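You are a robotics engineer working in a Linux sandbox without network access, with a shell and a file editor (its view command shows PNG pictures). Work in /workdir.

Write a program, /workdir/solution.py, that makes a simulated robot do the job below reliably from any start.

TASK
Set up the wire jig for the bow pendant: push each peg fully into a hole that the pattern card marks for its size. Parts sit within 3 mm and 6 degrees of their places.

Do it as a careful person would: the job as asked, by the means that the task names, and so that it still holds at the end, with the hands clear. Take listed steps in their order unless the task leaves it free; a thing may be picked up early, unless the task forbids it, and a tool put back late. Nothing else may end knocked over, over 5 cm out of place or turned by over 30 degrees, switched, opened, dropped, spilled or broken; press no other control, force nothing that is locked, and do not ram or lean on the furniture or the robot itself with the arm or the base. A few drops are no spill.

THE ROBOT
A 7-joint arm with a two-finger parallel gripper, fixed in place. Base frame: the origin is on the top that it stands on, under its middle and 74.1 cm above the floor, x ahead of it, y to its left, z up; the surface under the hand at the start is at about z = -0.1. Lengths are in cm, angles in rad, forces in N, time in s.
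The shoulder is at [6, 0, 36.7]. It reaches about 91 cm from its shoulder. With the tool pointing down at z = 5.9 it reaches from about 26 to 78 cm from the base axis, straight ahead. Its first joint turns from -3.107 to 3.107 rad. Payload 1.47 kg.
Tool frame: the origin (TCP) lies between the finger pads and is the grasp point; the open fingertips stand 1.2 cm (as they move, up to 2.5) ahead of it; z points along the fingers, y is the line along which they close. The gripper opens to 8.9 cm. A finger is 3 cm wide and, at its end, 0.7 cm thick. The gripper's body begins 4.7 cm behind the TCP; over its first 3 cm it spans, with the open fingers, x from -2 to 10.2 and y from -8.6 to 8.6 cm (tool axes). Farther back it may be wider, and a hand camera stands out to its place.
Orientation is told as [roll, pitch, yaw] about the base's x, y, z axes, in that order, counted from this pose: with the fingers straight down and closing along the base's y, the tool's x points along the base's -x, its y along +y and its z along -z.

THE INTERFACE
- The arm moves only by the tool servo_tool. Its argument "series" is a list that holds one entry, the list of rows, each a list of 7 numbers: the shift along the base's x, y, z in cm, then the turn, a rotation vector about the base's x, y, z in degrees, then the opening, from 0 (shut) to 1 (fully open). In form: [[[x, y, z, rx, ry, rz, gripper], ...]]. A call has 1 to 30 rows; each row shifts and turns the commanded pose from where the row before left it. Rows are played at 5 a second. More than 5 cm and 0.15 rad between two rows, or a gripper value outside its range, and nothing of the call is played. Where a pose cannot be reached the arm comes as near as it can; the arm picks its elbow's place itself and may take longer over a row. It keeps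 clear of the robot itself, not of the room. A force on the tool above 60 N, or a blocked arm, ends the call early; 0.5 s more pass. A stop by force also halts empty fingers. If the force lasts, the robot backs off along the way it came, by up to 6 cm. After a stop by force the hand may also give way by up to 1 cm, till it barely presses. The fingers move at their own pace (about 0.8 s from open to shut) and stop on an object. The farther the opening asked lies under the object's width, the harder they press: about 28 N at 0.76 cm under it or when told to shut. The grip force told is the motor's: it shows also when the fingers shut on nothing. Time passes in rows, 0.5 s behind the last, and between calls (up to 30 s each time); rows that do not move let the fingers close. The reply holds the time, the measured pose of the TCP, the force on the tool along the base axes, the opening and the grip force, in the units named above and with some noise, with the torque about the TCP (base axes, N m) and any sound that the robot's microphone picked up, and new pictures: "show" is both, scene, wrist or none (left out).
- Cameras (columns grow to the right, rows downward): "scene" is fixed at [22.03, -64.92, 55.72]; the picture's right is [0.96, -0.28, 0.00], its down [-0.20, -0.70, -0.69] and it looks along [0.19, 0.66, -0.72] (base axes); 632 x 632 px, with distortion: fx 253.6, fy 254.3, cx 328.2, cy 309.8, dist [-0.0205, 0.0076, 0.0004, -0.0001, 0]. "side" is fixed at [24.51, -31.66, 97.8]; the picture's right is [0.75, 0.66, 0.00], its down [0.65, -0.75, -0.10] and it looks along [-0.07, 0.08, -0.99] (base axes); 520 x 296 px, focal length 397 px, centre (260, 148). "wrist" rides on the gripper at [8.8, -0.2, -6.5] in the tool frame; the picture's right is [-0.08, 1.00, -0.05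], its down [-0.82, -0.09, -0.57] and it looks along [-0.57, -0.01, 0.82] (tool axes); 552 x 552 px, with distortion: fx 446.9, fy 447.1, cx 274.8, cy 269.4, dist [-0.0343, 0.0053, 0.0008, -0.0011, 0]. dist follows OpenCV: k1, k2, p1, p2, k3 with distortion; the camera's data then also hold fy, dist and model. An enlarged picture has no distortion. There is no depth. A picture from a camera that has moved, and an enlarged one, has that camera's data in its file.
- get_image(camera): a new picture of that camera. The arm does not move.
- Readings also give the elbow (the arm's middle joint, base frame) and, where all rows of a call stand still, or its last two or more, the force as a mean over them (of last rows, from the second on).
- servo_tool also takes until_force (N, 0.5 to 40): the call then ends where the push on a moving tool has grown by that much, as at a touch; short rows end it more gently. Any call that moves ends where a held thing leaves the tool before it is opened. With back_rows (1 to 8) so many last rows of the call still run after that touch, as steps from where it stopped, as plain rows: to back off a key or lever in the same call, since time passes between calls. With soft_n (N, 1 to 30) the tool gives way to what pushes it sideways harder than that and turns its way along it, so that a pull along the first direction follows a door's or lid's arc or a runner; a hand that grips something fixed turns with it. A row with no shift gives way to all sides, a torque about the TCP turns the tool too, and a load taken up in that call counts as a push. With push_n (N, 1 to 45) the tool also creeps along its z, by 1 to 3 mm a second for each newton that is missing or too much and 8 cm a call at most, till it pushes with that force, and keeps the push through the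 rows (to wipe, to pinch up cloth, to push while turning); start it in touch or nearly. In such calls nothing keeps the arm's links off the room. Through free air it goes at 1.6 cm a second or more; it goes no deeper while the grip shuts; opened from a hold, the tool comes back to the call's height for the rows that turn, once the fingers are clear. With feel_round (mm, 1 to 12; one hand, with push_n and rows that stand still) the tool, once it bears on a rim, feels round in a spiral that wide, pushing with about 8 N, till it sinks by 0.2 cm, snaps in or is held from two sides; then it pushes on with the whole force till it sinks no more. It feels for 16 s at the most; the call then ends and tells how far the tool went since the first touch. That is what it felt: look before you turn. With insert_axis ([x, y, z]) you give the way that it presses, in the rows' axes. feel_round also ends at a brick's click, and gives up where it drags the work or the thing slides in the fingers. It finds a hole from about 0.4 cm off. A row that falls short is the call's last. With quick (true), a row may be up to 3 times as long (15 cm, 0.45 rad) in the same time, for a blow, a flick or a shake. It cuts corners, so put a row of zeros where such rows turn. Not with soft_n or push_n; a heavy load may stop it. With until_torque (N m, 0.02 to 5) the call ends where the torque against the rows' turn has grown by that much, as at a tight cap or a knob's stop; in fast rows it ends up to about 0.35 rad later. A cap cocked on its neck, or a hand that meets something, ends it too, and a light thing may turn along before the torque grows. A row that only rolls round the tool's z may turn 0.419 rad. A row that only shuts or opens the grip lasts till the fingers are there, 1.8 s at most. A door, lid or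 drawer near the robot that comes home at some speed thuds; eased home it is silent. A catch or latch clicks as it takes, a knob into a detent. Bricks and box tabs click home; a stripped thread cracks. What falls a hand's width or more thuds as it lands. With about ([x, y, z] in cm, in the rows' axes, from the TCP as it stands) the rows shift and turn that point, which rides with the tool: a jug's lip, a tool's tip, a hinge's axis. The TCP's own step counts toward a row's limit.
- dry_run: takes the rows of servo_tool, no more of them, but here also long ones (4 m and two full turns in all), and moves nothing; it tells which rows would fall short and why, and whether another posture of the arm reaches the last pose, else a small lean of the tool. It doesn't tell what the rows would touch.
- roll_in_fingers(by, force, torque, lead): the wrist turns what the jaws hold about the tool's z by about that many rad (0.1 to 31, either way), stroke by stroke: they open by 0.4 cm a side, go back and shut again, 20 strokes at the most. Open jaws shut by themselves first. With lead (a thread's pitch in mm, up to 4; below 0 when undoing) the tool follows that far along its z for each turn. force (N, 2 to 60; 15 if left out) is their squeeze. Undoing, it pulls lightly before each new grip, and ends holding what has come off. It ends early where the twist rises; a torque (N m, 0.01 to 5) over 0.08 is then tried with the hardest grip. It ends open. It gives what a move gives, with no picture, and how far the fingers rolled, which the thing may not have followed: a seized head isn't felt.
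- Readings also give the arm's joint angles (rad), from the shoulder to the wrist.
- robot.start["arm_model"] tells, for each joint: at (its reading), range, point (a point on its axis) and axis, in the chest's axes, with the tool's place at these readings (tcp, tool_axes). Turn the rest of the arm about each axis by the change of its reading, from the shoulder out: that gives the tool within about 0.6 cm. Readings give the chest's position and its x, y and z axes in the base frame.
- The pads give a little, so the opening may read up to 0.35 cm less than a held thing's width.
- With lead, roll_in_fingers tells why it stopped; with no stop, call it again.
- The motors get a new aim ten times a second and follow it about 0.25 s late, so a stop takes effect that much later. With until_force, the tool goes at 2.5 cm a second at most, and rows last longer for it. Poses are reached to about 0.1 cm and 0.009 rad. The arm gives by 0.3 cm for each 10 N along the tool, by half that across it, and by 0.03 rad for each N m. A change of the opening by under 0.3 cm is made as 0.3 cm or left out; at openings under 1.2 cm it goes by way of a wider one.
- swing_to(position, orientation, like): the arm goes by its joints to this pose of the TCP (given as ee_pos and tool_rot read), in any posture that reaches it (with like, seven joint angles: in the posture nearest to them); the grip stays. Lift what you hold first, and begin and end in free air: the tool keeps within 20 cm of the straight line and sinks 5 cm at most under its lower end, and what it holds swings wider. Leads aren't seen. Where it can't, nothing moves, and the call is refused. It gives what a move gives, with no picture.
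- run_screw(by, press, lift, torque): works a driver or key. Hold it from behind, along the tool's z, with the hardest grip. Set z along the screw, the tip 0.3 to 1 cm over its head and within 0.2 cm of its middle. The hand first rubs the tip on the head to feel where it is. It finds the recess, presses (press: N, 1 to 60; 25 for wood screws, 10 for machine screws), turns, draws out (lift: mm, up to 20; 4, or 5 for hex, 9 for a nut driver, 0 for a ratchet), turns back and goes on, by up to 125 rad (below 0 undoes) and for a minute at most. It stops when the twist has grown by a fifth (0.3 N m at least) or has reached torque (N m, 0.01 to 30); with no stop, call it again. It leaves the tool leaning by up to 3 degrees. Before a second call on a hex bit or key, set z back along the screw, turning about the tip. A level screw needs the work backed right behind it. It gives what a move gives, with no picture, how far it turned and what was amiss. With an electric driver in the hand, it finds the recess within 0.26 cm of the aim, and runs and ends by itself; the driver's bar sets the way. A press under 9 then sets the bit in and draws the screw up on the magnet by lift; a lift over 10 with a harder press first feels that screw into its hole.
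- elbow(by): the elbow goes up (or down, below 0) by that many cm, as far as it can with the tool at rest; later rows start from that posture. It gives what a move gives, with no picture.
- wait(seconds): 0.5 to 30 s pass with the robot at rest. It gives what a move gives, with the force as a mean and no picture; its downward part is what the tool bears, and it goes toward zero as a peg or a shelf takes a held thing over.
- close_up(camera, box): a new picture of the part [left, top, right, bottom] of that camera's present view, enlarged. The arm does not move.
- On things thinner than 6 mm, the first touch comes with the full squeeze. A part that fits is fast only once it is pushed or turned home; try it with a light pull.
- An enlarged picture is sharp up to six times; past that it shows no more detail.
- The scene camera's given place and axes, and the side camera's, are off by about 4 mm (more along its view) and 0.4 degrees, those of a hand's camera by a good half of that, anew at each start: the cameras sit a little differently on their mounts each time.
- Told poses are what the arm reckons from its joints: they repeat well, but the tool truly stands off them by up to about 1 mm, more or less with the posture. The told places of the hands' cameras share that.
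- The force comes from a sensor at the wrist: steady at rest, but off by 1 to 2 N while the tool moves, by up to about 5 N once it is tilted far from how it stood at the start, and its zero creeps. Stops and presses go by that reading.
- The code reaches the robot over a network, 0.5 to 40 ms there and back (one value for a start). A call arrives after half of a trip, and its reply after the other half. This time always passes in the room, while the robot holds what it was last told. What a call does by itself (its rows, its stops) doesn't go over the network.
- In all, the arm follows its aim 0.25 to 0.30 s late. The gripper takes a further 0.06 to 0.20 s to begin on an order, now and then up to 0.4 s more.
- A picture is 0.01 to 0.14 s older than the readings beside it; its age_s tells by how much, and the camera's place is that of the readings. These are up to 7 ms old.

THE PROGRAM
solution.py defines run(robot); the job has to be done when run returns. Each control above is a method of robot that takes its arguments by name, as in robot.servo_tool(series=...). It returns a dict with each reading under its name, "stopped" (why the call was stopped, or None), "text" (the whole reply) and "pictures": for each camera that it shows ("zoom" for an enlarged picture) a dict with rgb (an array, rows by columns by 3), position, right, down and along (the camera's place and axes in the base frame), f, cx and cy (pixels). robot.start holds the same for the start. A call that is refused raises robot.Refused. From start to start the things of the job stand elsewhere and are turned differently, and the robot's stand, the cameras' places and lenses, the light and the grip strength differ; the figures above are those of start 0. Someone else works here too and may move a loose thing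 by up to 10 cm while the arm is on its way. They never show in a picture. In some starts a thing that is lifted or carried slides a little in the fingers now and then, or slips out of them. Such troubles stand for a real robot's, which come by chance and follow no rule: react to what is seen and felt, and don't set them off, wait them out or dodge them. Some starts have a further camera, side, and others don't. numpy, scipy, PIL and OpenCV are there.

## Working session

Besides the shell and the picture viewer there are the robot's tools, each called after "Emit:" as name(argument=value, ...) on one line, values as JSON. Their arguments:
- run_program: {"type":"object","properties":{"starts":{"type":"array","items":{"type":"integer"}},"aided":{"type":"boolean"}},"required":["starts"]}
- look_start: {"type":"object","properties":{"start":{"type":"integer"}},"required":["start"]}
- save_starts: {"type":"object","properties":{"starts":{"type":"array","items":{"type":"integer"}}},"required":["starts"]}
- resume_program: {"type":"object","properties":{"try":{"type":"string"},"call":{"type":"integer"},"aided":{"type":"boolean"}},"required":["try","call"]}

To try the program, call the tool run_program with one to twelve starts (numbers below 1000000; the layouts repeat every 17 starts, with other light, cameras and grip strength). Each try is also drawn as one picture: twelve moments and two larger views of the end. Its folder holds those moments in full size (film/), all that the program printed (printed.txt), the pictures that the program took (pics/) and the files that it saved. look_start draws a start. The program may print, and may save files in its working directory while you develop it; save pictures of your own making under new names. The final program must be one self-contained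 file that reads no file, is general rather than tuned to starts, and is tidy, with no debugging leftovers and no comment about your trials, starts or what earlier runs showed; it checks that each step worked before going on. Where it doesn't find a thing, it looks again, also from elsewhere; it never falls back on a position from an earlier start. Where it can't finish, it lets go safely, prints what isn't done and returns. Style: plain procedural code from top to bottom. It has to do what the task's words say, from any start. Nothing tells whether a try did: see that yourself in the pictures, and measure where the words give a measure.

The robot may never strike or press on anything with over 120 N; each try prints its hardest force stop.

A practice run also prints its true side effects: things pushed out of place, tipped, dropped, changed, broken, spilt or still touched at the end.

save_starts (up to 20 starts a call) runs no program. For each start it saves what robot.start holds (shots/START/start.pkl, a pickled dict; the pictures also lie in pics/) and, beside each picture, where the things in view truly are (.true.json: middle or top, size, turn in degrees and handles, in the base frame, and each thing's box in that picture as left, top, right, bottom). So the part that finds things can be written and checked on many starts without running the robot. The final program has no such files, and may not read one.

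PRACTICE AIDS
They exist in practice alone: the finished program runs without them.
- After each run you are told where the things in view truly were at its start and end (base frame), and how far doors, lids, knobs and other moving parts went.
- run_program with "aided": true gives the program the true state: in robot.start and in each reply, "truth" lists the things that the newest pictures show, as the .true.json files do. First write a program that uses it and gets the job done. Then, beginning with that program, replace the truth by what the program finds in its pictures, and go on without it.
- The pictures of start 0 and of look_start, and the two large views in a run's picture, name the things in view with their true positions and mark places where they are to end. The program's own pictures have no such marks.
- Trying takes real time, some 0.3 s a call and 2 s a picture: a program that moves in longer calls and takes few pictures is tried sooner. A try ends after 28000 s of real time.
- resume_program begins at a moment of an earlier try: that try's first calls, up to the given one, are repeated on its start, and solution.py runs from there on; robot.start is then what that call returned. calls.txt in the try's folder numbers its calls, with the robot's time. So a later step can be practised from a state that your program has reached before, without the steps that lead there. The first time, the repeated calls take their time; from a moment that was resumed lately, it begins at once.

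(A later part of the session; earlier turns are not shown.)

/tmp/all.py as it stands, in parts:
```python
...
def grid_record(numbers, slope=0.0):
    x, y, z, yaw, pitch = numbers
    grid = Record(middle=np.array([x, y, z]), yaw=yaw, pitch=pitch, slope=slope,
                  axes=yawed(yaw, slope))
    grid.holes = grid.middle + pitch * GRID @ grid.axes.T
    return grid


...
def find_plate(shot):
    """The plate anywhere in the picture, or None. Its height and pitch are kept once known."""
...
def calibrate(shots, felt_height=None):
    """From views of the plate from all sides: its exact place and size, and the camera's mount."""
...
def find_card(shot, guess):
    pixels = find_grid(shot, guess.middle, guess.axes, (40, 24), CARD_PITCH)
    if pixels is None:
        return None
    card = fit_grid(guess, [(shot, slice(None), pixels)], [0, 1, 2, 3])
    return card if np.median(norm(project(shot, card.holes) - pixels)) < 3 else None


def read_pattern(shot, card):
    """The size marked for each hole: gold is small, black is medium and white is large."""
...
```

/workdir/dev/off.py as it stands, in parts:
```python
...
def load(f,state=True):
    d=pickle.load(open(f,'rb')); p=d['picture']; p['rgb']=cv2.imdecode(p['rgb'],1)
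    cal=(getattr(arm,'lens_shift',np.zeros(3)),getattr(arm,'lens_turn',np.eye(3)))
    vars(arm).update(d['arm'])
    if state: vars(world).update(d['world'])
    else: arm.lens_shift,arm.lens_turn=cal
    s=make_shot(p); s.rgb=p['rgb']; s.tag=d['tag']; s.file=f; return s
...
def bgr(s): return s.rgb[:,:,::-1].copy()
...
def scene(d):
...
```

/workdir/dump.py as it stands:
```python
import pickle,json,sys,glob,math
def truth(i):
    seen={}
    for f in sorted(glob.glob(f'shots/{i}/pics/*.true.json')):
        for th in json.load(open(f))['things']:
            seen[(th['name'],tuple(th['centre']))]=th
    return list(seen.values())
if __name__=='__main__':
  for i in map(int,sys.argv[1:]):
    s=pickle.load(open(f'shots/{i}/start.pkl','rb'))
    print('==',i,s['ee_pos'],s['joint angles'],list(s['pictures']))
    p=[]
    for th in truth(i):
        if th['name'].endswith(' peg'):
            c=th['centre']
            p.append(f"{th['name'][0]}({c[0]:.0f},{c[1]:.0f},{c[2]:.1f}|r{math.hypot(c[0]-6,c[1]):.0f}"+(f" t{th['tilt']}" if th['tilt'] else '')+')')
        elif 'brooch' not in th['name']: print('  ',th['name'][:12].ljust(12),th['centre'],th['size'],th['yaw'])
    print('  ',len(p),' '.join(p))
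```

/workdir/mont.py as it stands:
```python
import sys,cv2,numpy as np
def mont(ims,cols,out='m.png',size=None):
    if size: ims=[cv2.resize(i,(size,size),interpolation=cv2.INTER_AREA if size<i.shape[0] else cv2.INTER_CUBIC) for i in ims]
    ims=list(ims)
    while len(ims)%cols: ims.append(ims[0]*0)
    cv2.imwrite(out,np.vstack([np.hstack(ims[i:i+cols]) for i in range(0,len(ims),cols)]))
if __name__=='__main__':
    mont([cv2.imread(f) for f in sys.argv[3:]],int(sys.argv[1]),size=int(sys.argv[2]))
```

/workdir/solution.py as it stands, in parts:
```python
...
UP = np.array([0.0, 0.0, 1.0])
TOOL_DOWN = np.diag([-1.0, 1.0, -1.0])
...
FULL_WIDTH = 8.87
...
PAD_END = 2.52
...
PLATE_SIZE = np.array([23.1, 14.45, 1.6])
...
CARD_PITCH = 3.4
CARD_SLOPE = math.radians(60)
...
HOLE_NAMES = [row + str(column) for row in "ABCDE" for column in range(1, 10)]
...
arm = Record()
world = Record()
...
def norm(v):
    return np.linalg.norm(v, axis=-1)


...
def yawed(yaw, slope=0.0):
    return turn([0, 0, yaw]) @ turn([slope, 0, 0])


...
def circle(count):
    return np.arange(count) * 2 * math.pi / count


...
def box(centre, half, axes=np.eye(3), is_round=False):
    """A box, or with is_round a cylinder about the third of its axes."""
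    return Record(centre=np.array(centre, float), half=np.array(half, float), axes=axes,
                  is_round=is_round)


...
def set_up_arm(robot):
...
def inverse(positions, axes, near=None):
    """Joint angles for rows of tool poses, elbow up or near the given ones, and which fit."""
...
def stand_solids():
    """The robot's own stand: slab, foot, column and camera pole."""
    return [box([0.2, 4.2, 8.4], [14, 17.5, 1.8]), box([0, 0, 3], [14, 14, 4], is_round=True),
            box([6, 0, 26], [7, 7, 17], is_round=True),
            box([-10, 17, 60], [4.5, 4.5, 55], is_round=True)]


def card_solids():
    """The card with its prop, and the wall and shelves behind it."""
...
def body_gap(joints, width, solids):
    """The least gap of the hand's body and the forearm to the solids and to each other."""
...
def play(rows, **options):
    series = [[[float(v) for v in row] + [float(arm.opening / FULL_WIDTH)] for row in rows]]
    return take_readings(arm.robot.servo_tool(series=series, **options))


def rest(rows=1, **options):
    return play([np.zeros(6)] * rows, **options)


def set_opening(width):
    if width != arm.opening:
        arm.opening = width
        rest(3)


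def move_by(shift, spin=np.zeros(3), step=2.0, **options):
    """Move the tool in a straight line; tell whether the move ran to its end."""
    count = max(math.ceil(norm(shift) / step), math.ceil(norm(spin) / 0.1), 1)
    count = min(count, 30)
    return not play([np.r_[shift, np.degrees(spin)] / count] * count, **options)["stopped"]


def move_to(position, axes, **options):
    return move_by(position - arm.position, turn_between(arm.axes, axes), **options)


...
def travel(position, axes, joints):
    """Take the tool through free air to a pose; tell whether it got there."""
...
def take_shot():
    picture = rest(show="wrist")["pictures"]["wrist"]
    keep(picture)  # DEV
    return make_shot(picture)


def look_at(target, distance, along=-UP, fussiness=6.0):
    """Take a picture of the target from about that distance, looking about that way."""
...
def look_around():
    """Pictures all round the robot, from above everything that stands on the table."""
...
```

View /workdir/start0/pics/000_scene.png

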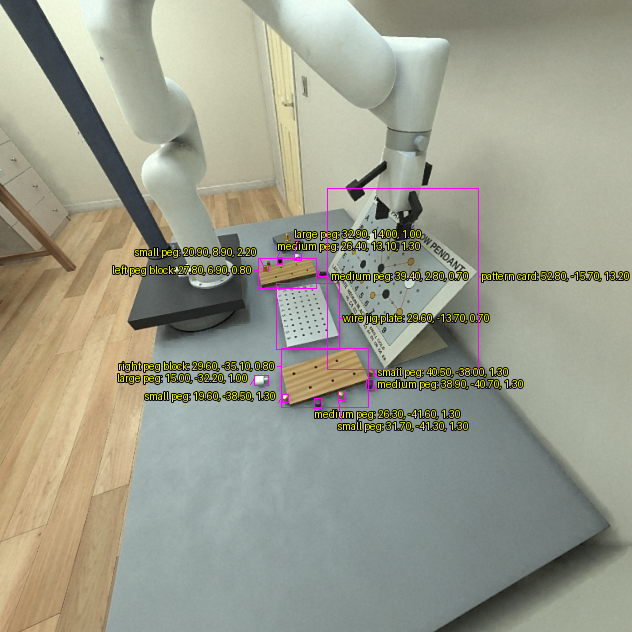

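```bash
cd /workdir && cat > t.py <<'E'
exec(open('dev/off.py').read())
S,T=scene('runs/006_start0')
S=[s for s in S if s.tag=='survey']
mont([bgr(s) for s in S],4,size=480)
print(json.dumps([t for t in T if 'peg' in t['name']][:5]))
E
python3 t.py; python3 dump.py 1 2 3 4 5 6 7 8 9 10 11 12 13 14 15 16 | grep -v "==" | cut -c1-330
```

```text
[{"name": "small peg", "centre": [20.9, 8.9, 2.2], "size": [1.2, 1.2, 2.8], "yaw": -37.0, "tilt": 0, "foot_top_z": [0.8, 3.6]}, {"name": "medium peg", "centre": [26.4, 13.1, 1.3], "size": [1.6, 1.6, 2.8], "yaw": -143.0, "tilt": 0, "foot_top_z": [-0.1, 2.8]}, {"name": "small peg", "centre": [22.2, 12.5, 1.3], "size": [1.2, 1.2, 2.8], "yaw": 127.0, "tilt": 0, "foot_top_z": [-0.1, 2.8]}, {"name": "large peg", "centre": [32.9, 14.0, 1.0], "size": [2.1, 2.1, 2.8], "yaw": 4.0, "tilt": 91, "foot_top_z": [-0.5, 2.4]}, {"name": "small peg", "centre": [23.4, -0.4, 0.5], "size": [1.2, 1.2, 2.8], "yaw": 3.0, "tilt": 90, "foot_top_z": [-0.3, 1.3]}]
   wire jig pla [54.6, 20.5, 0.1] [23.3, 14.6, 1.6] 3.0
   11 m(40,26,0.1|r43 t90) s(28,25,0.8|r33) l(27,17,0.8|r27) s(40,23,0.8|r41) m(40,20,0.8|r39) m(69,11,0.8|r64) s(81,29,0.8|r81) l(76,6,0.8|r70) s(82,20,0.8|r78) m(70,7,0.8|r65) s(69,18,0.8|r66)
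   wire jig pla [27.9, -21.8, 0.7] [23.0, 14.4, 1.6] -90.0
   right peg bl [28.8, -41.6, 0.8] [9.6, 19.4, 1.8] -86.0
   12 s(28,8,0.5|r23 t90) m(29,-8,0.7|r25 t90) s(37,-4,1.3|r31) l(22,-7,1.5|r17 t118) s(25,6,1.3|r20) m(32,-2,2.2|r26) m(19,-48,1.3|r50) s(15,-39,0.5|r40 t90) l(33,-48,1.3|r55) s(40,-45,1.3|r57) m(24,-36,0.7|r40 t90) s(40,-38,1.3|r51)
   wire jig pla [31.5, -14.8, 0.1] [22.7, 14.2, 1.6] -92.0
   right peg bl [29.8, -36.2, 0.2] [9.5, 19.1, 1.8] -2.0
   12 s(24,8,1.6|r20) m(26,-1,0.1|r20 t90) s(26,12,-0.1|r24 t90) l(42,6,0.7|r37) s(35,12,0.7|r32) m(34,-2,0.1|r28 t90) m(41,-32,0.7|r47) s(22,-30,0.7|r34) l(20,-40,0.7|r43) s(40,-37,0.7|r51) m(23,-61,0.7|r63) s(39,-40,0.7|r52)
   wire jig pla [24.8, -30.0, 0.6] [21.6, 13.5, 1.5] -88.0
   pattern card [50.3, -38.2, 13.1] [42.0, 19.3, 26.5] -87.0
   left peg blo [25.6, -7.7, 0.7] [9.0, 18.2, 1.7] -90.0
   12 s(31,-14,1.2|r29) m(24,-5,2.1|r19) s(34,-2,1.2|r29) l(22,-10,2.1|r18) s(22,-14,1.2|r21) m(36,-9,1.2|r31) m(22,-44,1.2|r46) s(33,-56,1.2|r62) l(28,-43,0.9|r49 t91) s(19,-44,1.2|r46) m(14,-54,1.2|r55) s(23,-56,1.2|r58)
   wire jig pla [48.6, 30.5, 0.1] [21.4, 13.4, 1.5] 176.0
   left peg blo [26.6, 29.8, 0.2] [8.9, 18.0, 1.7] -3.0
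   12 s(20,26,0.7|r30) m(37,35,0.7|r46 t180) s(25,34,1.6|r39) l(34,39,0.4|r48 t91) s(33,30,0.7|r40) m(28,40,0.7|r46) m(75,20,0.1|r72 t90) s(62,24,0.7|r61) l(74,24,0.7|r73) s(64,16,-0.1|r60 t90) m(63,39,0.7|r69) s(63,28,0.7|r64)
   wire jig pla [53.1, 21.9, 0.3] [22.1, 13.8, 1.5] -1.0
   steel bench  [13.6, 30.3, 1.0] [9.3, 9.3, 2.8] 55.0
   left peg blo [31.7, 21.9, 0.4] [9.2, 18.6, 1.7] -3.0
   11 s(29,15,1.8|r28) m(26,32,1.0|r38) s(26,27,1.0|r33) l(34,33,0.6|r44 t91) s(34,23,1.8|r36) m(25,14,1.0|r23) m(67,26,1.0|r66) s(75,32,1.0|r76) l(67,11,1.0|r62) m(80,26,1.0|r78) s(71,33,1.0|r73)
   wire jig pla [31.4, -35.6, -0.2] [21.3, 13.3, 1.5] 168.0
   pattern card [25.7, -57.8, 12.3] [42.0, 19.3, 26.5] 173.0
   right peg bl [10.7, -32.4, -0.1] [8.9, 18.0, 1.7] 175.0
   12 s(55,-29,1.2|r57) m(55,-35,1.2|r60) s(58,-40,0.4|r65) l(46,-38,0.4|r56) s(46,-45,0.4|r60) m(59,-33,0.4|r62) m(14,-21,0.4|r23) s(4,-41,0.4|r41) l(8,-43,0.4|r43) s(15,-44,0.4|r45) m(17,-30,0.4|r32) s(5,-29,0.4|r29)
   wire jig pla [25.6, 34.1, 0.1] [21.7, 13.6, 1.5] -79.0
   right peg bl [29.2, 15.7, 0.2] [9.1, 18.3, 1.7] 95.0
   12 s(36,64,0.7|r71) m(30,52,0.7|r57) s(23,64,0.7|r66) l(21,55,1.5|r57) s(23,51,0.7|r54) m(37,58,0.1|r66 t90) m(36,10,0.7|r31) s(33,22,-0.1|r35 t90) l(40,10,0.7|r35) s(16,17,-0.1|r20 t90) m(18,11,0.7|r16) s(40,16,0.7|r38)
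   wire jig pla [31.2, 24.6, 0.5] [21.3, 13.3, 1.5] 91.0
   pattern card [51.2, 19.2, 13.1] [42.0, 19.3, 26.5] -85.0
   right peg bl [27.1, 3.8, 0.6] [8.9, 17.9, 1.7] -85.0
   12 s(21,51,1.1|r54) m(32,40,1.1|r48) s(34,53,1.1|r60) l(20,43,2.0|r45) s(21,40,1.1|r42) m(30,52,1.1|r57) m(37,9,1.1|r32) s(26,6,2.0|r20) l(31,6,2.0|r26) s(29,-2,1.1|r23) m(20,9,1.1|r17) s(34,-2,1.1|r28)
   wire jig pla [31.5, -27.3, 0.0] [21.8, 13.6, 1.5] -86.0
   right peg bl [29.9, -49.4, 0.1] [9.1, 18.4, 1.7] -91.0
   pattern card [54.8, -36.0, 12.5] [42.0, 19.3, 26.5] -87.0
   12 s(39,-2,0.6|r33) m(35,-1,0.6|r29) s(42,-7,0.6|r37) l(28,-1,0.6|r22) s(32,-10,1.5|r28) m(31,-14,0.6|r28) m(32,-56,0.6|r61) s(40,-51,0.6|r62) l(38,-55,0.6|r64) s(40,-44,0.6|r55) m(29,-56,0.6|r60) s(33,-43,0.6|r51)
   wire jig pla [29.3, -14.2, 0.4] [22.3, 13.9, 1.5] -92.0
   steel bench  [33.8, 22.7, 0.9] [9.0, 9.0, 2.7] -107.0
   pattern card [52.8, -12.5, 12.8] [42.0, 19.3, 26.5] -86.0
   12 s(26,0,1.0|r20) m(22,12,1.0|r21) s(30,13,1.0|r28) l(23,4,1.9|r18) s(38,5,1.0|r33) m(36,13,1.0|r33) m(41,-41,1.0|r54) s(31,-42,1.0|r49) l(43,-30,0.7|r47 t45) s(19,-30,1.0|r33) m(18,-38,1.0|r40) s(29,-28,0.2|r36 t90)
   wire jig pla [27.9, -28.7, 0.4] [23.3, 14.6, 1.6] -100.0
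   right peg bl [25.9, -49.3, 0.5] [9.7, 19.7, 1.8] -93.0
   pattern card [51.8, -27.5, 12.8] [42.0, 19.3, 26.5] -91.0
   12 s(38,-14,1.0|r35) m(33,-2,1.0|r27) s(29,-2,0.2|r23 t90) l(25,-1,1.0|r19) s(38,-11,0.2|r34 t90) m(39,-2,1.0|r33) m(22,-43,1.0|r46) s(37,-49,1.0|r58) l(11,-44,0.7|r45 t91) s(28,-43,1.0|r48) m(20,-55,1.0|r57) s(29,-56,1.0|r61)
   wire jig pla [33.2, -32.7, 0.6] [22.2, 13.9, 1.5] -90.0
   left peg blo [31.8, -10.7, 0.7] [9.3, 18.7, 1.7] -88.0
   pattern card [58.2, -35.5, 13.1] [42.0, 19.3, 26.5] -86.0
   12 s(25,-5,1.2|r20) m(43,-14,1.2|r40) s(36,-17,1.2|r35) l(31,-4,1.0|r25 t45) s(36,-4,1.2|r30) m(43,-5,1.2|r37) m(22,-55,1.2|r57) s(22,-51,1.2|r54) l(48,-52,0.9|r67 t91) s(29,-61,0.4|r65 t90) m(45,-58,1.2|r70) s(40,-46,0.4|r57 t90)
   wire jig pla [27.9, -21.1, -0.1] [23.3, 14.6, 1.6] -91.0
   pattern card [52.1, -20.5, 12.4] [42.0, 19.3, 26.5] -95.0
   right peg bl [23.7, -42.8, 0.0] [9.7, 19.7, 1.8] -96.0
   left peg blo [27.9, -1.0, 0.0] [9.7, 19.7, 1.8] -96.0
   12 s(32,-7,0.6|r27) m(40,2,0.6|r34) s(28,-7,0.6|r23) l(25,6,0.2|r20 t91) s(40,-6,-0.3|r35 t90) m(30,5,-0.1|r25 t90) m(18,-36,0.6|r38) s(13,-37,0.6|r38) l(24,-51,0.2|r54 t91) s(35,-40,0.6|r50) m(15,-48,0.6|r49) s(33,-50,0.6|r57)
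   wire jig pla [14.1, -32.0, 0.1] [21.9, 13.7, 1.5] -134.0
   steel bench  [40.8, -8.6, 0.6] [8.8, 8.8, 2.6] -147.0
   left peg blo [26.0, -15.0, 0.2] [9.2, 18.5, 1.7] -130.0
   12 s(26,-7,0.7|r21) m(33,-13,0.7|r30) s(22,-20,0.7|r25) l(36,-25,0.4|r39 t91) s(30,-26,0.7|r36) m(18,-17,0.7|r21) m(10,-48,0.1|r48 t90) s(-2,-54,0.7|r55) l(4,-44,0.7|r44) s(8,-46,0.7|r46) m(-11,-42,0.7|r46) s(2,-60,-0.1|r60 t90)
   wire jig pla [22.4, -19.4, 0.4] [23.5, 14.7, 1.6] -101.0
   right peg bl [19.7, -41.2, 0.5] [9.8, 19.8, 1.8] -95.0
   pattern card [45.5, -23.4, 12.8] [42.0, 19.3, 26.5] -96.0
   left peg blo [23.5, 0.7, 0.5] [9.8, 19.8, 1.8] -95.0
   12 s(31,8,0.2|r27 t90) m(35,3,1.0|r29) s(30,-6,0.2|r25 t90) l(21,7,1.0|r17) s(27,7,1.0|r22) m(34,-6,1.0|r28) m(23,-48,1.0|r51) s(16,-34,1.0|r36) l(30,-36,1.0|r43) s(31,-40,1.0|r47) m(8,-44,0.4|r44 t90) s(40,-45,0.2|r57 t90)
```

View /workdir/m.png

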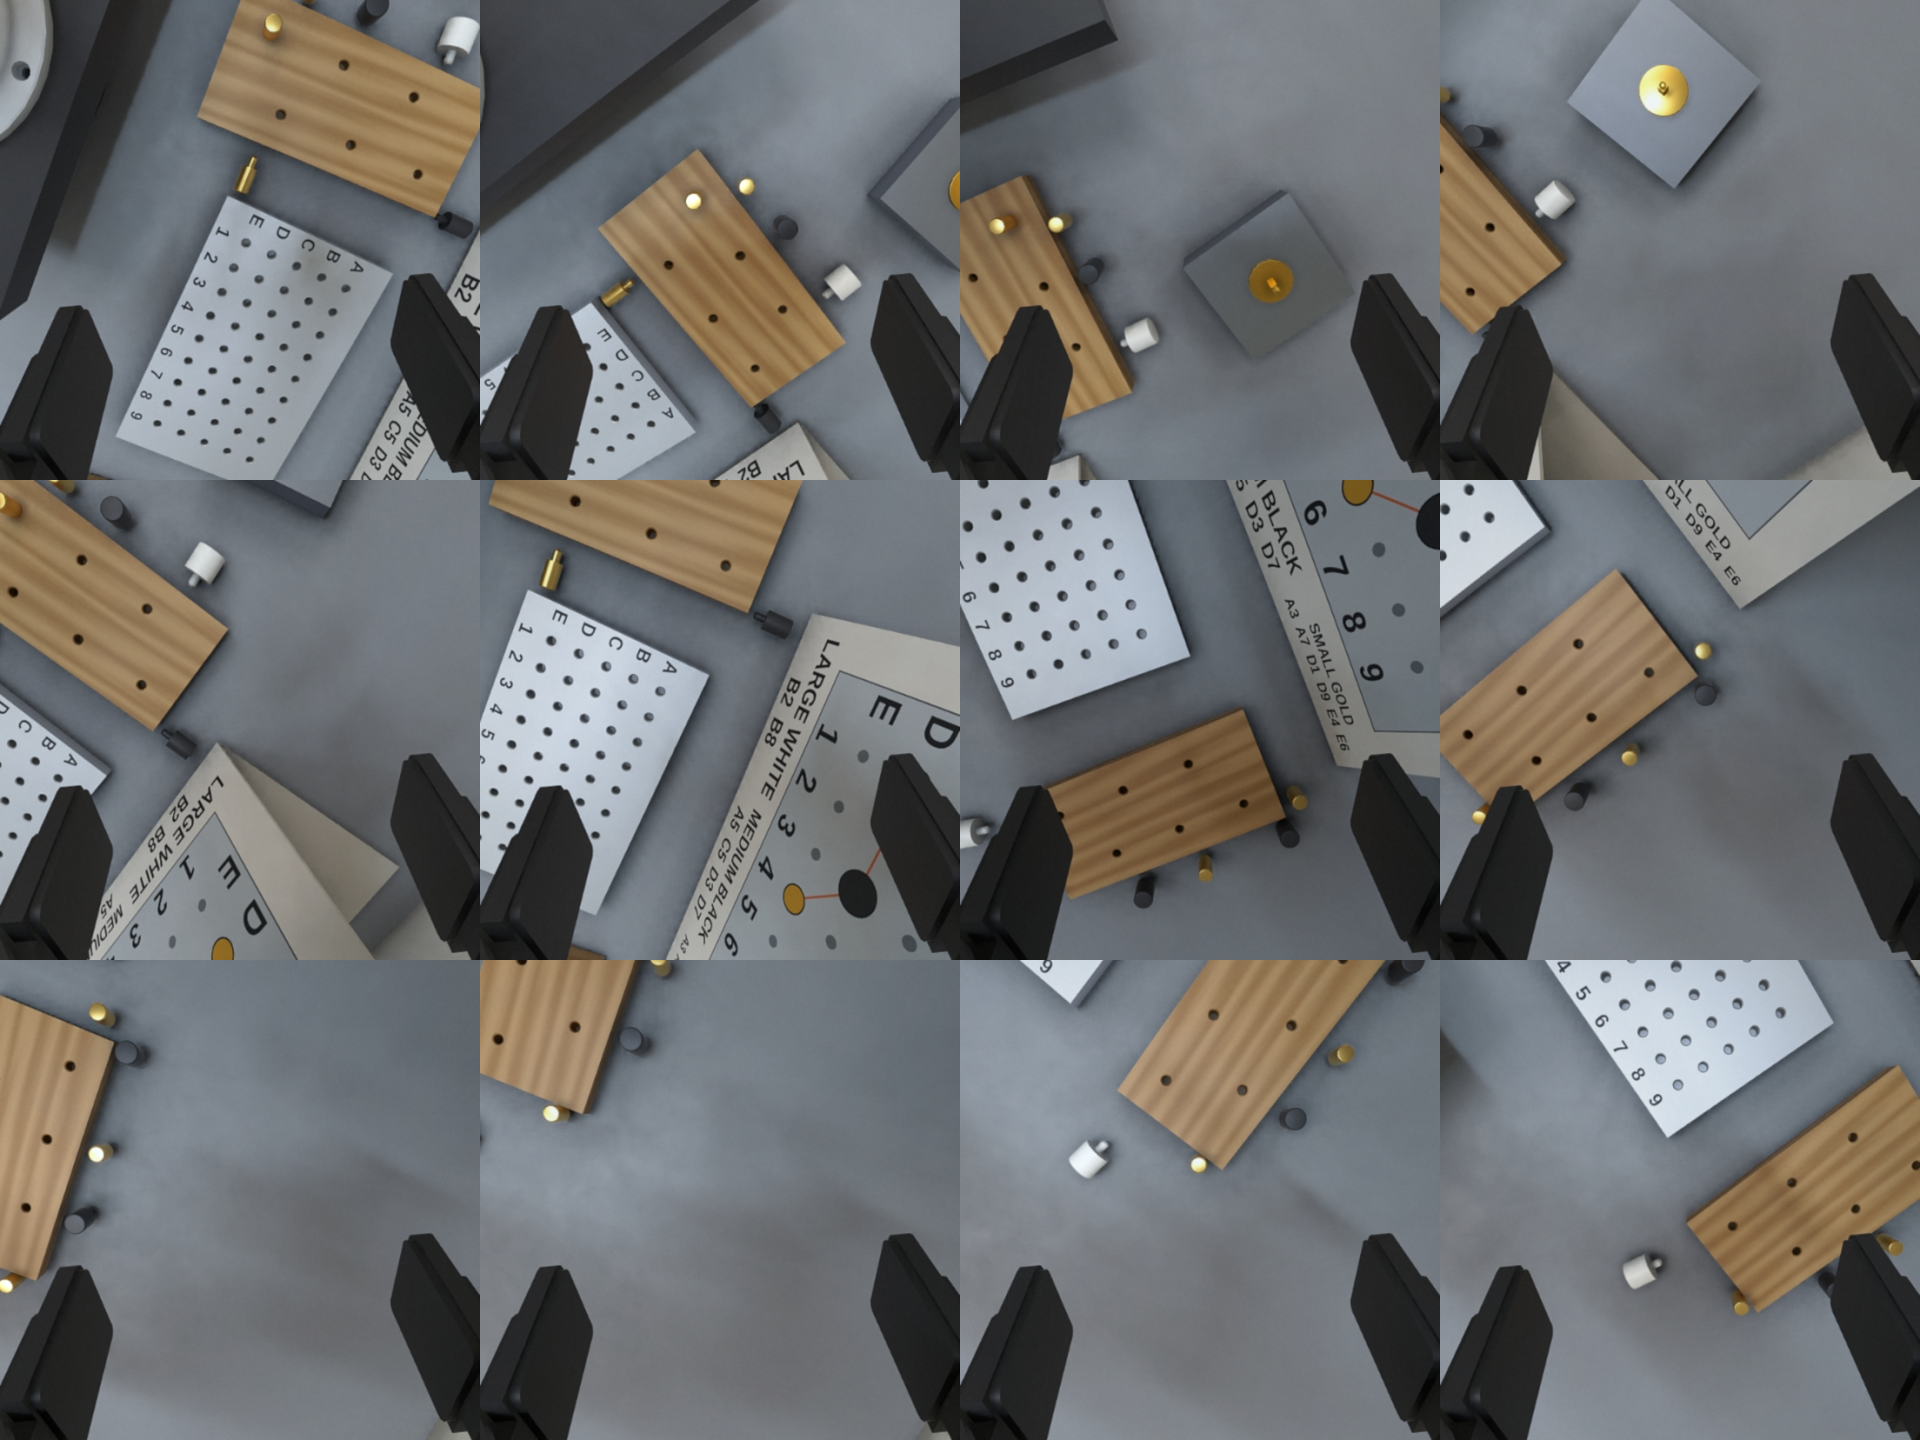

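```bash
cd /workdir && cat > dev/hooks.py <<'E'

import pickle, time, copy, os, sys
DEV = Record(n=0, tag='', t0=time.time(), truth={}, log=None)
np.set_printoptions(precision=2, suppress=True, linewidth=170)
def trace(*a):
    if DEV.log is None: DEV.log = open('log.txt', 'w')
    print(f'[{DEV.n}]', *[round(float(x), 2) if isinstance(x, (float, np.floating)) else x for x in a], file=DEV.log, flush=True)
def keep(picture):
    os.makedirs('k', exist_ok=True)
    a = {k: v for k, v in vars(arm).items() if k != 'robot'}
    w = {k: v for k, v in vars(world).items() if k not in ('shots','bare')}
    p = dict(picture); p['rgb'] = cv2.imencode('.png', picture['rgb'])[1]
    pickle.dump(dict(picture=p, arm=a, world=w, tag=DEV.tag, truth=DEV.truth), open(f'k/{DEV.n:03d}.pkl', 'wb'))
    DEV.n += 1
E
cat > src/p4_jig.py <<'E'


# ---------------------------------------------------------------- getting to know the jig

def bench_axes():
    """The level directions along the row of things, and from the robot toward the card."""
    across = world.plate.axes[:, 1]
    back = across * np.sign(across @ (world.plate.middle - arm.pivots[0]))
    return np.cross(back, UP), back


def locate_plate():
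    for shot in look_around():
        world.plate = find_plate(shot)
        if world.plate is not None:
            world.table = world.plate.middle[2] - PLATE_SIZE[2]
            return True
    return False


def read_card():
    """Look at the card until two views agree on the pattern."""
    side, back = bench_axes()
    guess = grid_record([*(world.plate.middle + 22 * back + 12 * UP),
                         math.atan2(side[1], side[0]), CARD_PITCH], CARD_SLOPE)
    patterns = []
    for distance, slant, shift in ((42, 0.25, 0), (42, -0.25, 0), (48, 0, 0), (46, 0.5, 8),
                                   (46, -0.5, -8), (36, 0, 0), (54, 0.2, 0), (54, -0.2, 0)):
        shot = look_at(guess.middle - UP + shift * side, distance, back - 0.9 * UP + slant * side)
        card = shot and find_card(shot, guess)
        if card is not None:
            guess, pattern = card, read_pattern(shot, card)
            if pattern and pattern in patterns:
                world.card, world.pattern = card, pattern
                return True
            patterns.append(pattern)
    return False


def feel_plate_height():
    """Touch the plate's top with the fingertips, as the camera tells depth less well."""
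    set_opening(1.6)
    axes = np.array([yawed(yaw) @ TOOL_DOWN for yaw in circle(12)])
    for offset in ((0, 0, 0), (-6, 0, 0), (6, 0, 0)):
        spot = world.plate.middle + world.plate.axes @ offset
        above = spot + (PAD_END + 7) * UP
        joints, fits = inverse(np.tile(above, (len(axes), 1)), axes)
        fits &= body_gap(inverse(np.tile(above - 7 * UP, (len(axes), 1)), axes, joints)[0],
                         arm.width, stand_solids() + card_solids()) > 1.5
        best = np.argmin(norm(joints - arm.joints) + 100 * ~fits)
        if not (fits[best] and travel(above, axes[best], joints[best])):
            continue
        touched = move_by(-5.5 * UP, until_force=6) and not move_by(-3 * UP, step=0.1, until_force=3)
        height = arm.position[2] - PAD_END
        trace("felt", touched, height, spot[2], arm.force)  # DEV
        move_to(above, axes[best])
        if touched and abs(height - spot[2]) < 1.2:
            return height
    return None


def measure_jig():
    """Find the plate's exact place, height and size, and with them the camera's mount."""
    side, back = bench_axes()
    shots, measured = [], False
    for angle, distance in zip(circle(8)[[0, 2, 4, 6, 1, 3, 5, 7]], itertools.cycle((20, 27))):
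        along = 0.55 * (math.cos(angle) * back + math.sin(angle) * side) - UP
        shots += filter(None, [look_at(world.plate.middle, distance, along)])
        measured = len(shots) >= 4 and calibrate(shots)
        if measured:
            break
    height = feel_plate_height() if measured else None
    set_opening(FULL_WIDTH)
    world.shots = shots
    return height is not None and calibrate(shots, height)
E
cat > dev/e3.py <<'E'
def peg_solids(peg): return []
_tr = take_readings
def take_readings(reply):
    if reply.get('truth'): DEV.truth = reply['truth']
    DEV.reply=reply
    return _tr(reply)
def near(p):
    t=min([t for t in DEV.truth if t['name'].endswith('peg')], key=lambda t: norm(np.array(t['centre'])-p)); return t['name'],t['centre'],t['tilt']
def go(p,axes):
    j,f=inverse(p[None],axes[None]); ok=travel(p,axes,j[0]); trace('go',f,ok,arm.joints); assert ok
def st(*a): trace(*a,arm.position,arm.force,arm.width,DEV.reply['gripper_force'],DEV.reply['stopped'],DEV.reply.get('sound'))
def run(robot):
    set_up_arm(robot)
    world.card = world.plate = None; world.blocks=[]; world.clutter=[]; world.loose=[]; world.placed={}; world.table=-0.4; world.scale=0.97
    trace(locate_plate(), world.plate.middle); trace(read_card(), world.pattern)
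    world.clutter=[box([0,0,0],[200,200,5])]
    trace(measure_jig()); world.clutter=[]
    P=world.plate; top=P.middle[2]
    A=yawed(math.pi/2)@TOOL_DOWN
    for c,r,h,off in (((26.3,-41.6),.8,'C5',0),((31.7,-41.3),.6,'D9',0.15)):
        set_opening(2*r+1.0)
        g=np.array([*c,world.table+2.9*world.scale-1.3+PAD_END])
        go(g+5*UP,A); move_to(g,A,until_force=6); st('down'); take_shot(); set_opening(2*r-0.8); st('grip'); move_by(5*UP); rest(3); st('up'); take_shot()
        H=P.holes[HOLE_NAMES.index(h)]+[off,0,0]; p=H+UP*(g[2]-world.table); trace('hole',H,p)
        go(p+3*UP,A); take_shot(); move_to(p+0.2*UP,A); take_shot(); trace(near(H))
        for i in range(16):
            play([[0,0,-0.12,0,0,0]]+[np.zeros(6)]*3); st('in',round(p[2]-arm.position[2],2))
            if arm.force[2]>35: break
        trace(DEV.reply['text'])
        take_shot(); trace(near(H))
        rest(10,push_n=25); st('push',round(p[2]-arm.position[2],2)); trace(DEV.reply['text']); take_shot(); trace(near(H))
        set_opening(2*r+0.6); st('open'); move_by(4*UP); take_shot(); trace(near(H))
E
cat > mk.sh <<'E'
#!/bin/sh
# usage: mk.sh [dev file]
cat src/p*.py dev/hooks.py $@ > solution.py
E
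chmod +x mk.sh; ./mk.sh dev/e3.py
```

```text
(no output)
```

Emit:
run_program(starts=[0], aided=true)

```text
start 0: the program ran to its end; ended at 132 s after 92 calls; force stops 2, the hardest at 74 N; side effects: the hand isn't clear of jg peg d9; picture: runs/007_start0/film.png
truly, at the start (base frame, cm): wire jig plate middle [29.6, -13.7, 0.7], turned -91.0 degrees; small peg middle [20.9, 8.9, 2.2], turned -37.0 degrees; medium peg middle [26.4, 13.1, 1.3], turned -143.0 degrees; small peg middle [22.2, 12.5, 1.3], turned 127.0 degrees; large peg middle [32.9, 14.0, 1.0], turned 4.0 degrees; small peg middle [23.4, -0.4, 0.5], turned 3.0 degrees; medium peg middle [39.4, 2.8, 0.7], turned 91.0 degrees; medium peg middle [26.3, -41.6, 1.3], turned -121.0 degrees; small peg middle [31.7, -41.3, 1.3], turned -38.0 degrees; large peg middle [15.0, -32.2, 1.0], turned -102.0 degrees; small peg middle [19.6, -38.5, 1.3], turned -76.0 degrees; medium peg middle [38.9, -40.7, 1.3], turned 35.0 degrees; small peg middle [40.5, -38.0, 1.3], turned -110.0 degrees; pattern card middle [52.8, -15.7, 13.2], turned -86.0 degrees; right peg block middle [29.6, -35.1, 0.8], turned -88.0 degrees; left peg block middle [27.8, 6.9, 0.8], turned -88.0 degrees
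truly, at the end (base frame, cm): wire jig plate middle [29.6, -13.7, 0.7], turned -91.0 degrees; small peg middle [20.9, 8.9, 2.2], turned -37.0 degrees; medium peg middle [26.4, 13.1, 1.3], turned -143.0 degrees; small peg middle [22.2, 12.5, 1.3], turned 127.0 degrees; large peg middle [32.9, 14.0, 1.0], turned 4.0 degrees; small peg middle [23.4, -0.4, 0.5], turned 3.0 degrees; medium peg middle [39.4, 2.8, 0.7], turned 91.0 degrees; medium peg middle [29.6, -13.7, 2.0], turned -120.0 degrees; small peg middle [27.5, -22.2, 2.7], turned -45.0 degrees; large peg middle [15.0, -32.2, 1.0], turned -102.0 degrees; small peg middle [19.6, -38.5, 1.3], turned -76.0 degrees; medium peg middle [38.9, -40.7, 1.3], turned 35.0 degrees; small peg middle [40.5, -38.0, 1.3], turned -110.0 degrees; right peg block middle [29.6, -35.1, 0.8], turned -88.0 degrees; pattern card middle [52.8, -15.7, 13.2], turned -86.0 degrees; left peg block middle [27.8, 6.9, 0.8], turned -88.0 degrees
```

```bash
cd /workdir && cat $(ls -d runs/*|tail -1)/log.txt
```

```text
[3] True [ 30.   -13.72   1.23]
[5] True {2: 0, 4: 1, 6: 0, 10: 2, 16: 2, 22: 1, 27: 0, 29: 1, 33: 1, 35: 0, 39: 0, 41: 0}
[9] calibrated 4 0.37 [ 0.27  0.18 -0.37] [ 0.04  0.36 -0.56] [ 29.62 -13.71   1.49] 0.97
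[9] felt True 1.48 1.49 [ 0.1 -0.2  0. ]
[9] calibrated 4 0.37 [ 0.27  0.18 -0.36] [ 0.04  0.36 -0.56] [ 29.62 -13.71   1.48] 0.97
[9] True
[9] go [ True] True [-1.08  0.43 -0.03  2.27  0.03  0.44  0.44]
[9] down [ 26.18 -41.71   4.04] [-0.2 -0.1  0. ] 2.59 0.0 None None
[10] grip [ 26.21 -41.75   4.07] [-0.3   0.37  1.26] 1.57 19.9 None None
[10] up [ 26.21 -41.7    8.99] [-0.27 -0.16 -0.2 ] 1.57 20.6 None None
[11] hole [ 29.62 -13.71   1.48] [ 29.62 -13.71   5.52]
[11] go [ True] True [-0.56  0.04  0.04  2.93 -0.01  0.17  1.05]
[13] ('medium peg', [29.7, -13.6, 3.0], 2)
[13] in -0.11 [ 29.62 -13.68   5.63] [-0.12 -0.04 -0.09] 1.57 19.8 None None
[13] in 0.08 [ 29.61 -13.72   5.44] [-0.33 -0.3   0.37] 1.57 20.2 None None
[13] in 0.1 [ 29.6  -13.73   5.42] [-1.01 -0.32  2.86] 1.57 19.6 None None
[13] in 0.24 [ 29.58 -13.75   5.28] [-0.92 -0.49  1.98] 1.57 20.4 None None
[13] in 0.39 [ 29.59 -13.76   5.13] [-0.8  -0.3   2.15] 1.57 19.9 None None
[13] in 0.43 [ 29.59 -13.76   5.09] [-0.54 -0.16  2.13] 1.57 20.2 None None
[13] in 0.6 [ 29.57 -13.75   4.92] [-0.79 -1.09  2.18] 1.57 20.0 None None
[13] in 0.74 [ 29.57 -13.74   4.78] [-0.25 -0.42  2.12] 1.57 19.9 None None
[13] in 0.76 [ 29.57 -13.75   4.76] [-0.37 -0.07  3.16] 1.57 19.8 None None
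[13] in 0.77 [ 29.58 -13.75   4.75] [-1.02  0.43  6.45] 1.57 20.1 None None
[13] in 0.79 [ 29.61 -13.75   4.73] [-1.74  0.84  9.56] 1.57 19.6 None None
[13] in 0.79 [ 29.61 -13.75   4.73] [-2.73  1.31 13.11] 1.57 19.7 None None
[13] in 0.83 [ 29.63 -13.78   4.69] [-3.85  1.91 18.35] 1.57 19.9 None None
[13] in 0.85 [ 29.63 -13.78   4.67] [-3.96  2.   18.53] 1.57 19.9 None None
[13] in 0.98 [ 29.61 -13.79   4.54] [-4.19  2.07 19.16] 1.57 20.1 None None
[13] in 1.08 [ 29.62 -13.78   4.44] [-5.7  -0.47 20.09] 1.57 20.5 None None
[13] clock: 82.7
ee_pos: [29.62, -13.78, 4.44]
tool_rot: [-0.004, 0.002, 1.569]
wrist_force: [-5.8, -0.5, 20.1]
mean force: [-5.7, -0.47, 20.09]
torque: [0.04, 0.14, 0.0]
gripper_width: 1.57
gripper_force: 20.5
joint angles: [-0.534, 0.271, -0.002, 2.899, -0.03, -0.031, 1.065]
elbow: [17.11, -6.61, 63.51]
joints allow a turn about the tool's z of: [2.967, -5.061]
chest position: [-0.01, -0.02, 36.7]
chest axes: [[1.0, 0.0, 0.0002], [0.0, 1.0, -0.0001], [-0.0002, 0.0001, 1.0]]
[14] ('medium peg', [29.6, -13.7, 2.0], 0)
[14] push 1.49 [ 29.64 -13.78   4.03] [-6.01  0.12 22.52] 1.57 19.8 None None
[14] clock: 86.0
ee_pos: [29.64, -13.78, 4.03]
tool_rot: [0.0, 0.0, 1.571]
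wrist_force: [-8.3, -0.4, 25.3]
mean force: [-6.01, 0.12, 22.52]
torque: [-0.29, 0.24, 0.11]
gripper_width: 1.57
gripper_force: 19.8
joint angles: [-0.532, 0.293, -0.003, 2.89, -0.028, -0.042, 1.065]
elbow: [17.59, -6.9, 63.2]
joints allow a turn about the tool's z of: [2.967, -5.236]
chest position: [-0.01, -0.02, 36.7]
chest axes: [[1.0, 0.0, 0.0002], [0.0, 1.0, 0.0], [-0.0002, 0.0, 1.0]]
[15] ('medium peg', [29.6, -13.7, 2.0], 0)
[15] open [ 29.61 -13.77   4.03] [-0.38 -0.17  0.15] 2.23 0.0 None None
[16] ('medium peg', [29.6, -13.7, 2.0], 0)
[16] go [ True] True [-1.03  0.48  0.01  2.17 -0.01  0.49  0.56]
[16] down [ 31.69 -41.27   3.96] [-0.1  0.2 -0.2] 2.23 0.1 None None
[17] grip [ 31.68 -41.26   3.96] [0.02 0.21 0.02] 1.15 20.6 None None
[17] up [ 31.71 -41.24   8.95] [-0.14  0.05 -0.23] 1.15 21.0 None None
[18] hole [ 27.57 -22.24   1.48] [ 27.57 -22.24   5.52]
[18] go [ True] True [-0.8   0.12  0.    2.81 -0.    0.21  0.77]
[20] ('small peg', [27.6, -22.3, 3.0], 0)
[20] in -0.02 [ 27.58 -22.25   5.54] [ 0.01 -0.28 -0.4 ] 1.15 20.9 None None
[20] in 0.02 [ 27.6  -22.26   5.5 ] [-0.19 -0.16  2.03] 1.15 21.1 None None
[20] in 0.02 [ 27.6  -22.27   5.5 ] [-0.86  0.57  6.41] 1.15 20.7 None None
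[20] in 0.02 [ 27.62 -22.27   5.5 ] [-1.37  1.16  9.25] 1.15 21.1 None None
[20] in 0.02 [ 27.62 -22.3    5.5 ] [-0.59  1.61 11.34] 1.15 21.4 None None
[20] in 0.06 [ 27.66 -22.35   5.46] [-1.56  0.81 13.46] 1.15 20.7 None None
[20] in 0.16 [ 27.67 -22.36   5.36] [-1.79  0.74 14.4 ] 1.15 21.8 None None
[20] in 0.26 [ 27.68 -22.37   5.26] [-1.92  0.67 14.88] 1.15 21.1 None None
[20] in 0.4 [ 27.68 -22.35   5.12] [-2.12  0.69 15.55] 1.15 21.4 None None
[20] in 0.45 [ 27.68 -22.35   5.07] [-2.27  0.67 15.73] 1.15 21.0 None None
[20] in 0.59 [ 27.69 -22.35   4.93] [-2.64  0.81 16.22] 1.15 21.5 None None
[20] in 0.68 [ 27.68 -22.36   4.84] [-1.27  1.07 16.52] 1.15 21.5 None None
[20] in 0.74 [ 27.69 -22.38   4.78] [-1.1   1.16 16.88] 1.15 20.8 None None
[20] in 0.88 [ 27.7  -22.39   4.64] [-0.82  1.16 17.33] 1.15 20.4 None None
[20] in 1.03 [ 27.7  -22.41   4.49] [-0.8   1.05 17.1 ] 1.15 20.3 None None
[20] in 1.11 [ 27.71 -22.41   4.41] [-0.74  0.94 16.66] 1.15 19.9 None None
[20] clock: 126.0
ee_pos: [27.71, -22.41, 4.41]
tool_rot: [-0.003, 0.003, 1.571]
wrist_force: [-0.8, 1.0, 16.6]
mean force: [-0.74, 0.94, 16.66]
torque: [0.0, 0.0, 0.02]
gripper_width: 1.15
gripper_force: 19.9
joint angles: [-0.799, 0.318, -0.002, 2.777, 0.003, 0.042, 0.766]
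elbow: [15.9, -10.1, 62.91]
joints allow a turn about the tool's z of: [3.142, -4.712]
chest position: [-0.0, -0.02, 36.7]
chest axes: [[1.0, 0.0, 0.0002], [0.0, 1.0, -0.0001], [-0.0002, 0.0001, 1.0]]
[21] ('small peg', [27.7, -22.4, 2.9], 0)
[21] push 1.19 [ 27.54 -22.27   4.33] [-1.15  1.27 17.8 ] 1.15 20.2 stopped in row 4: the force on the tool passed its limit at 74 N (the readings are from after the stop); the commanded pose is now the measured one None
[21] clock: 128.1
ee_pos: [27.54, -22.27, 4.33]
tool_rot: [-0.002, 0.003, 1.569]
wrist_force: [-0.8, 0.1, 3.1]
mean force: [-1.15, 1.27, 17.8]
torque: [-0.07, -0.1, -0.01]
gripper_width: 1.15
gripper_force: 20.2
joint angles: [-0.799, 0.319, -0.002, 2.782, 0.005, 0.037, 0.766]
elbow: [15.89, -10.22, 62.91]
joints allow a turn about the tool's z of: [3.142, -4.712]
chest position: [-0.01, -0.01, 36.7]
chest axes: [[1.0, 0.0, 0.0003], [0.0, 1.0, -0.0003], [-0.0003, 0.0003, 1.0]]
stops so far: 1, the hardest at 74 N
stopped in row 4: the force on the tool passed its limit at 74 N (the readings are from after the stop); the commanded pose is now the measured one
[22] ('small peg', [27.6, -22.2, 2.9], 0)
[22] open [ 27.57 -22.24   3.99] [-0.05  0.17  0.75] 1.8 0.1 None None
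[23] ('small peg', [27.5, -22.2, 2.7], 7)
```

```bash
cd /workdir && cat > t.py <<'E'
exec(open('dev/off.py').read())
S=[load(f'runs/007_start0/k/{i:03d}.pkl') for i in (9,10,11,12,15,18,19,22)]
mont([bgr(s) for s in S],4,size=480,out='m2.png')
ims=[cv2.imread(glob.glob(f'shots/{i}/pics/*scene.png')[0])[120:520,120:520] for i in list(range(17))+[17,18,19,20,21,22,25]]
mont(ims,6,size=300)
E
python3 t.py
```

```text
(no output)
```

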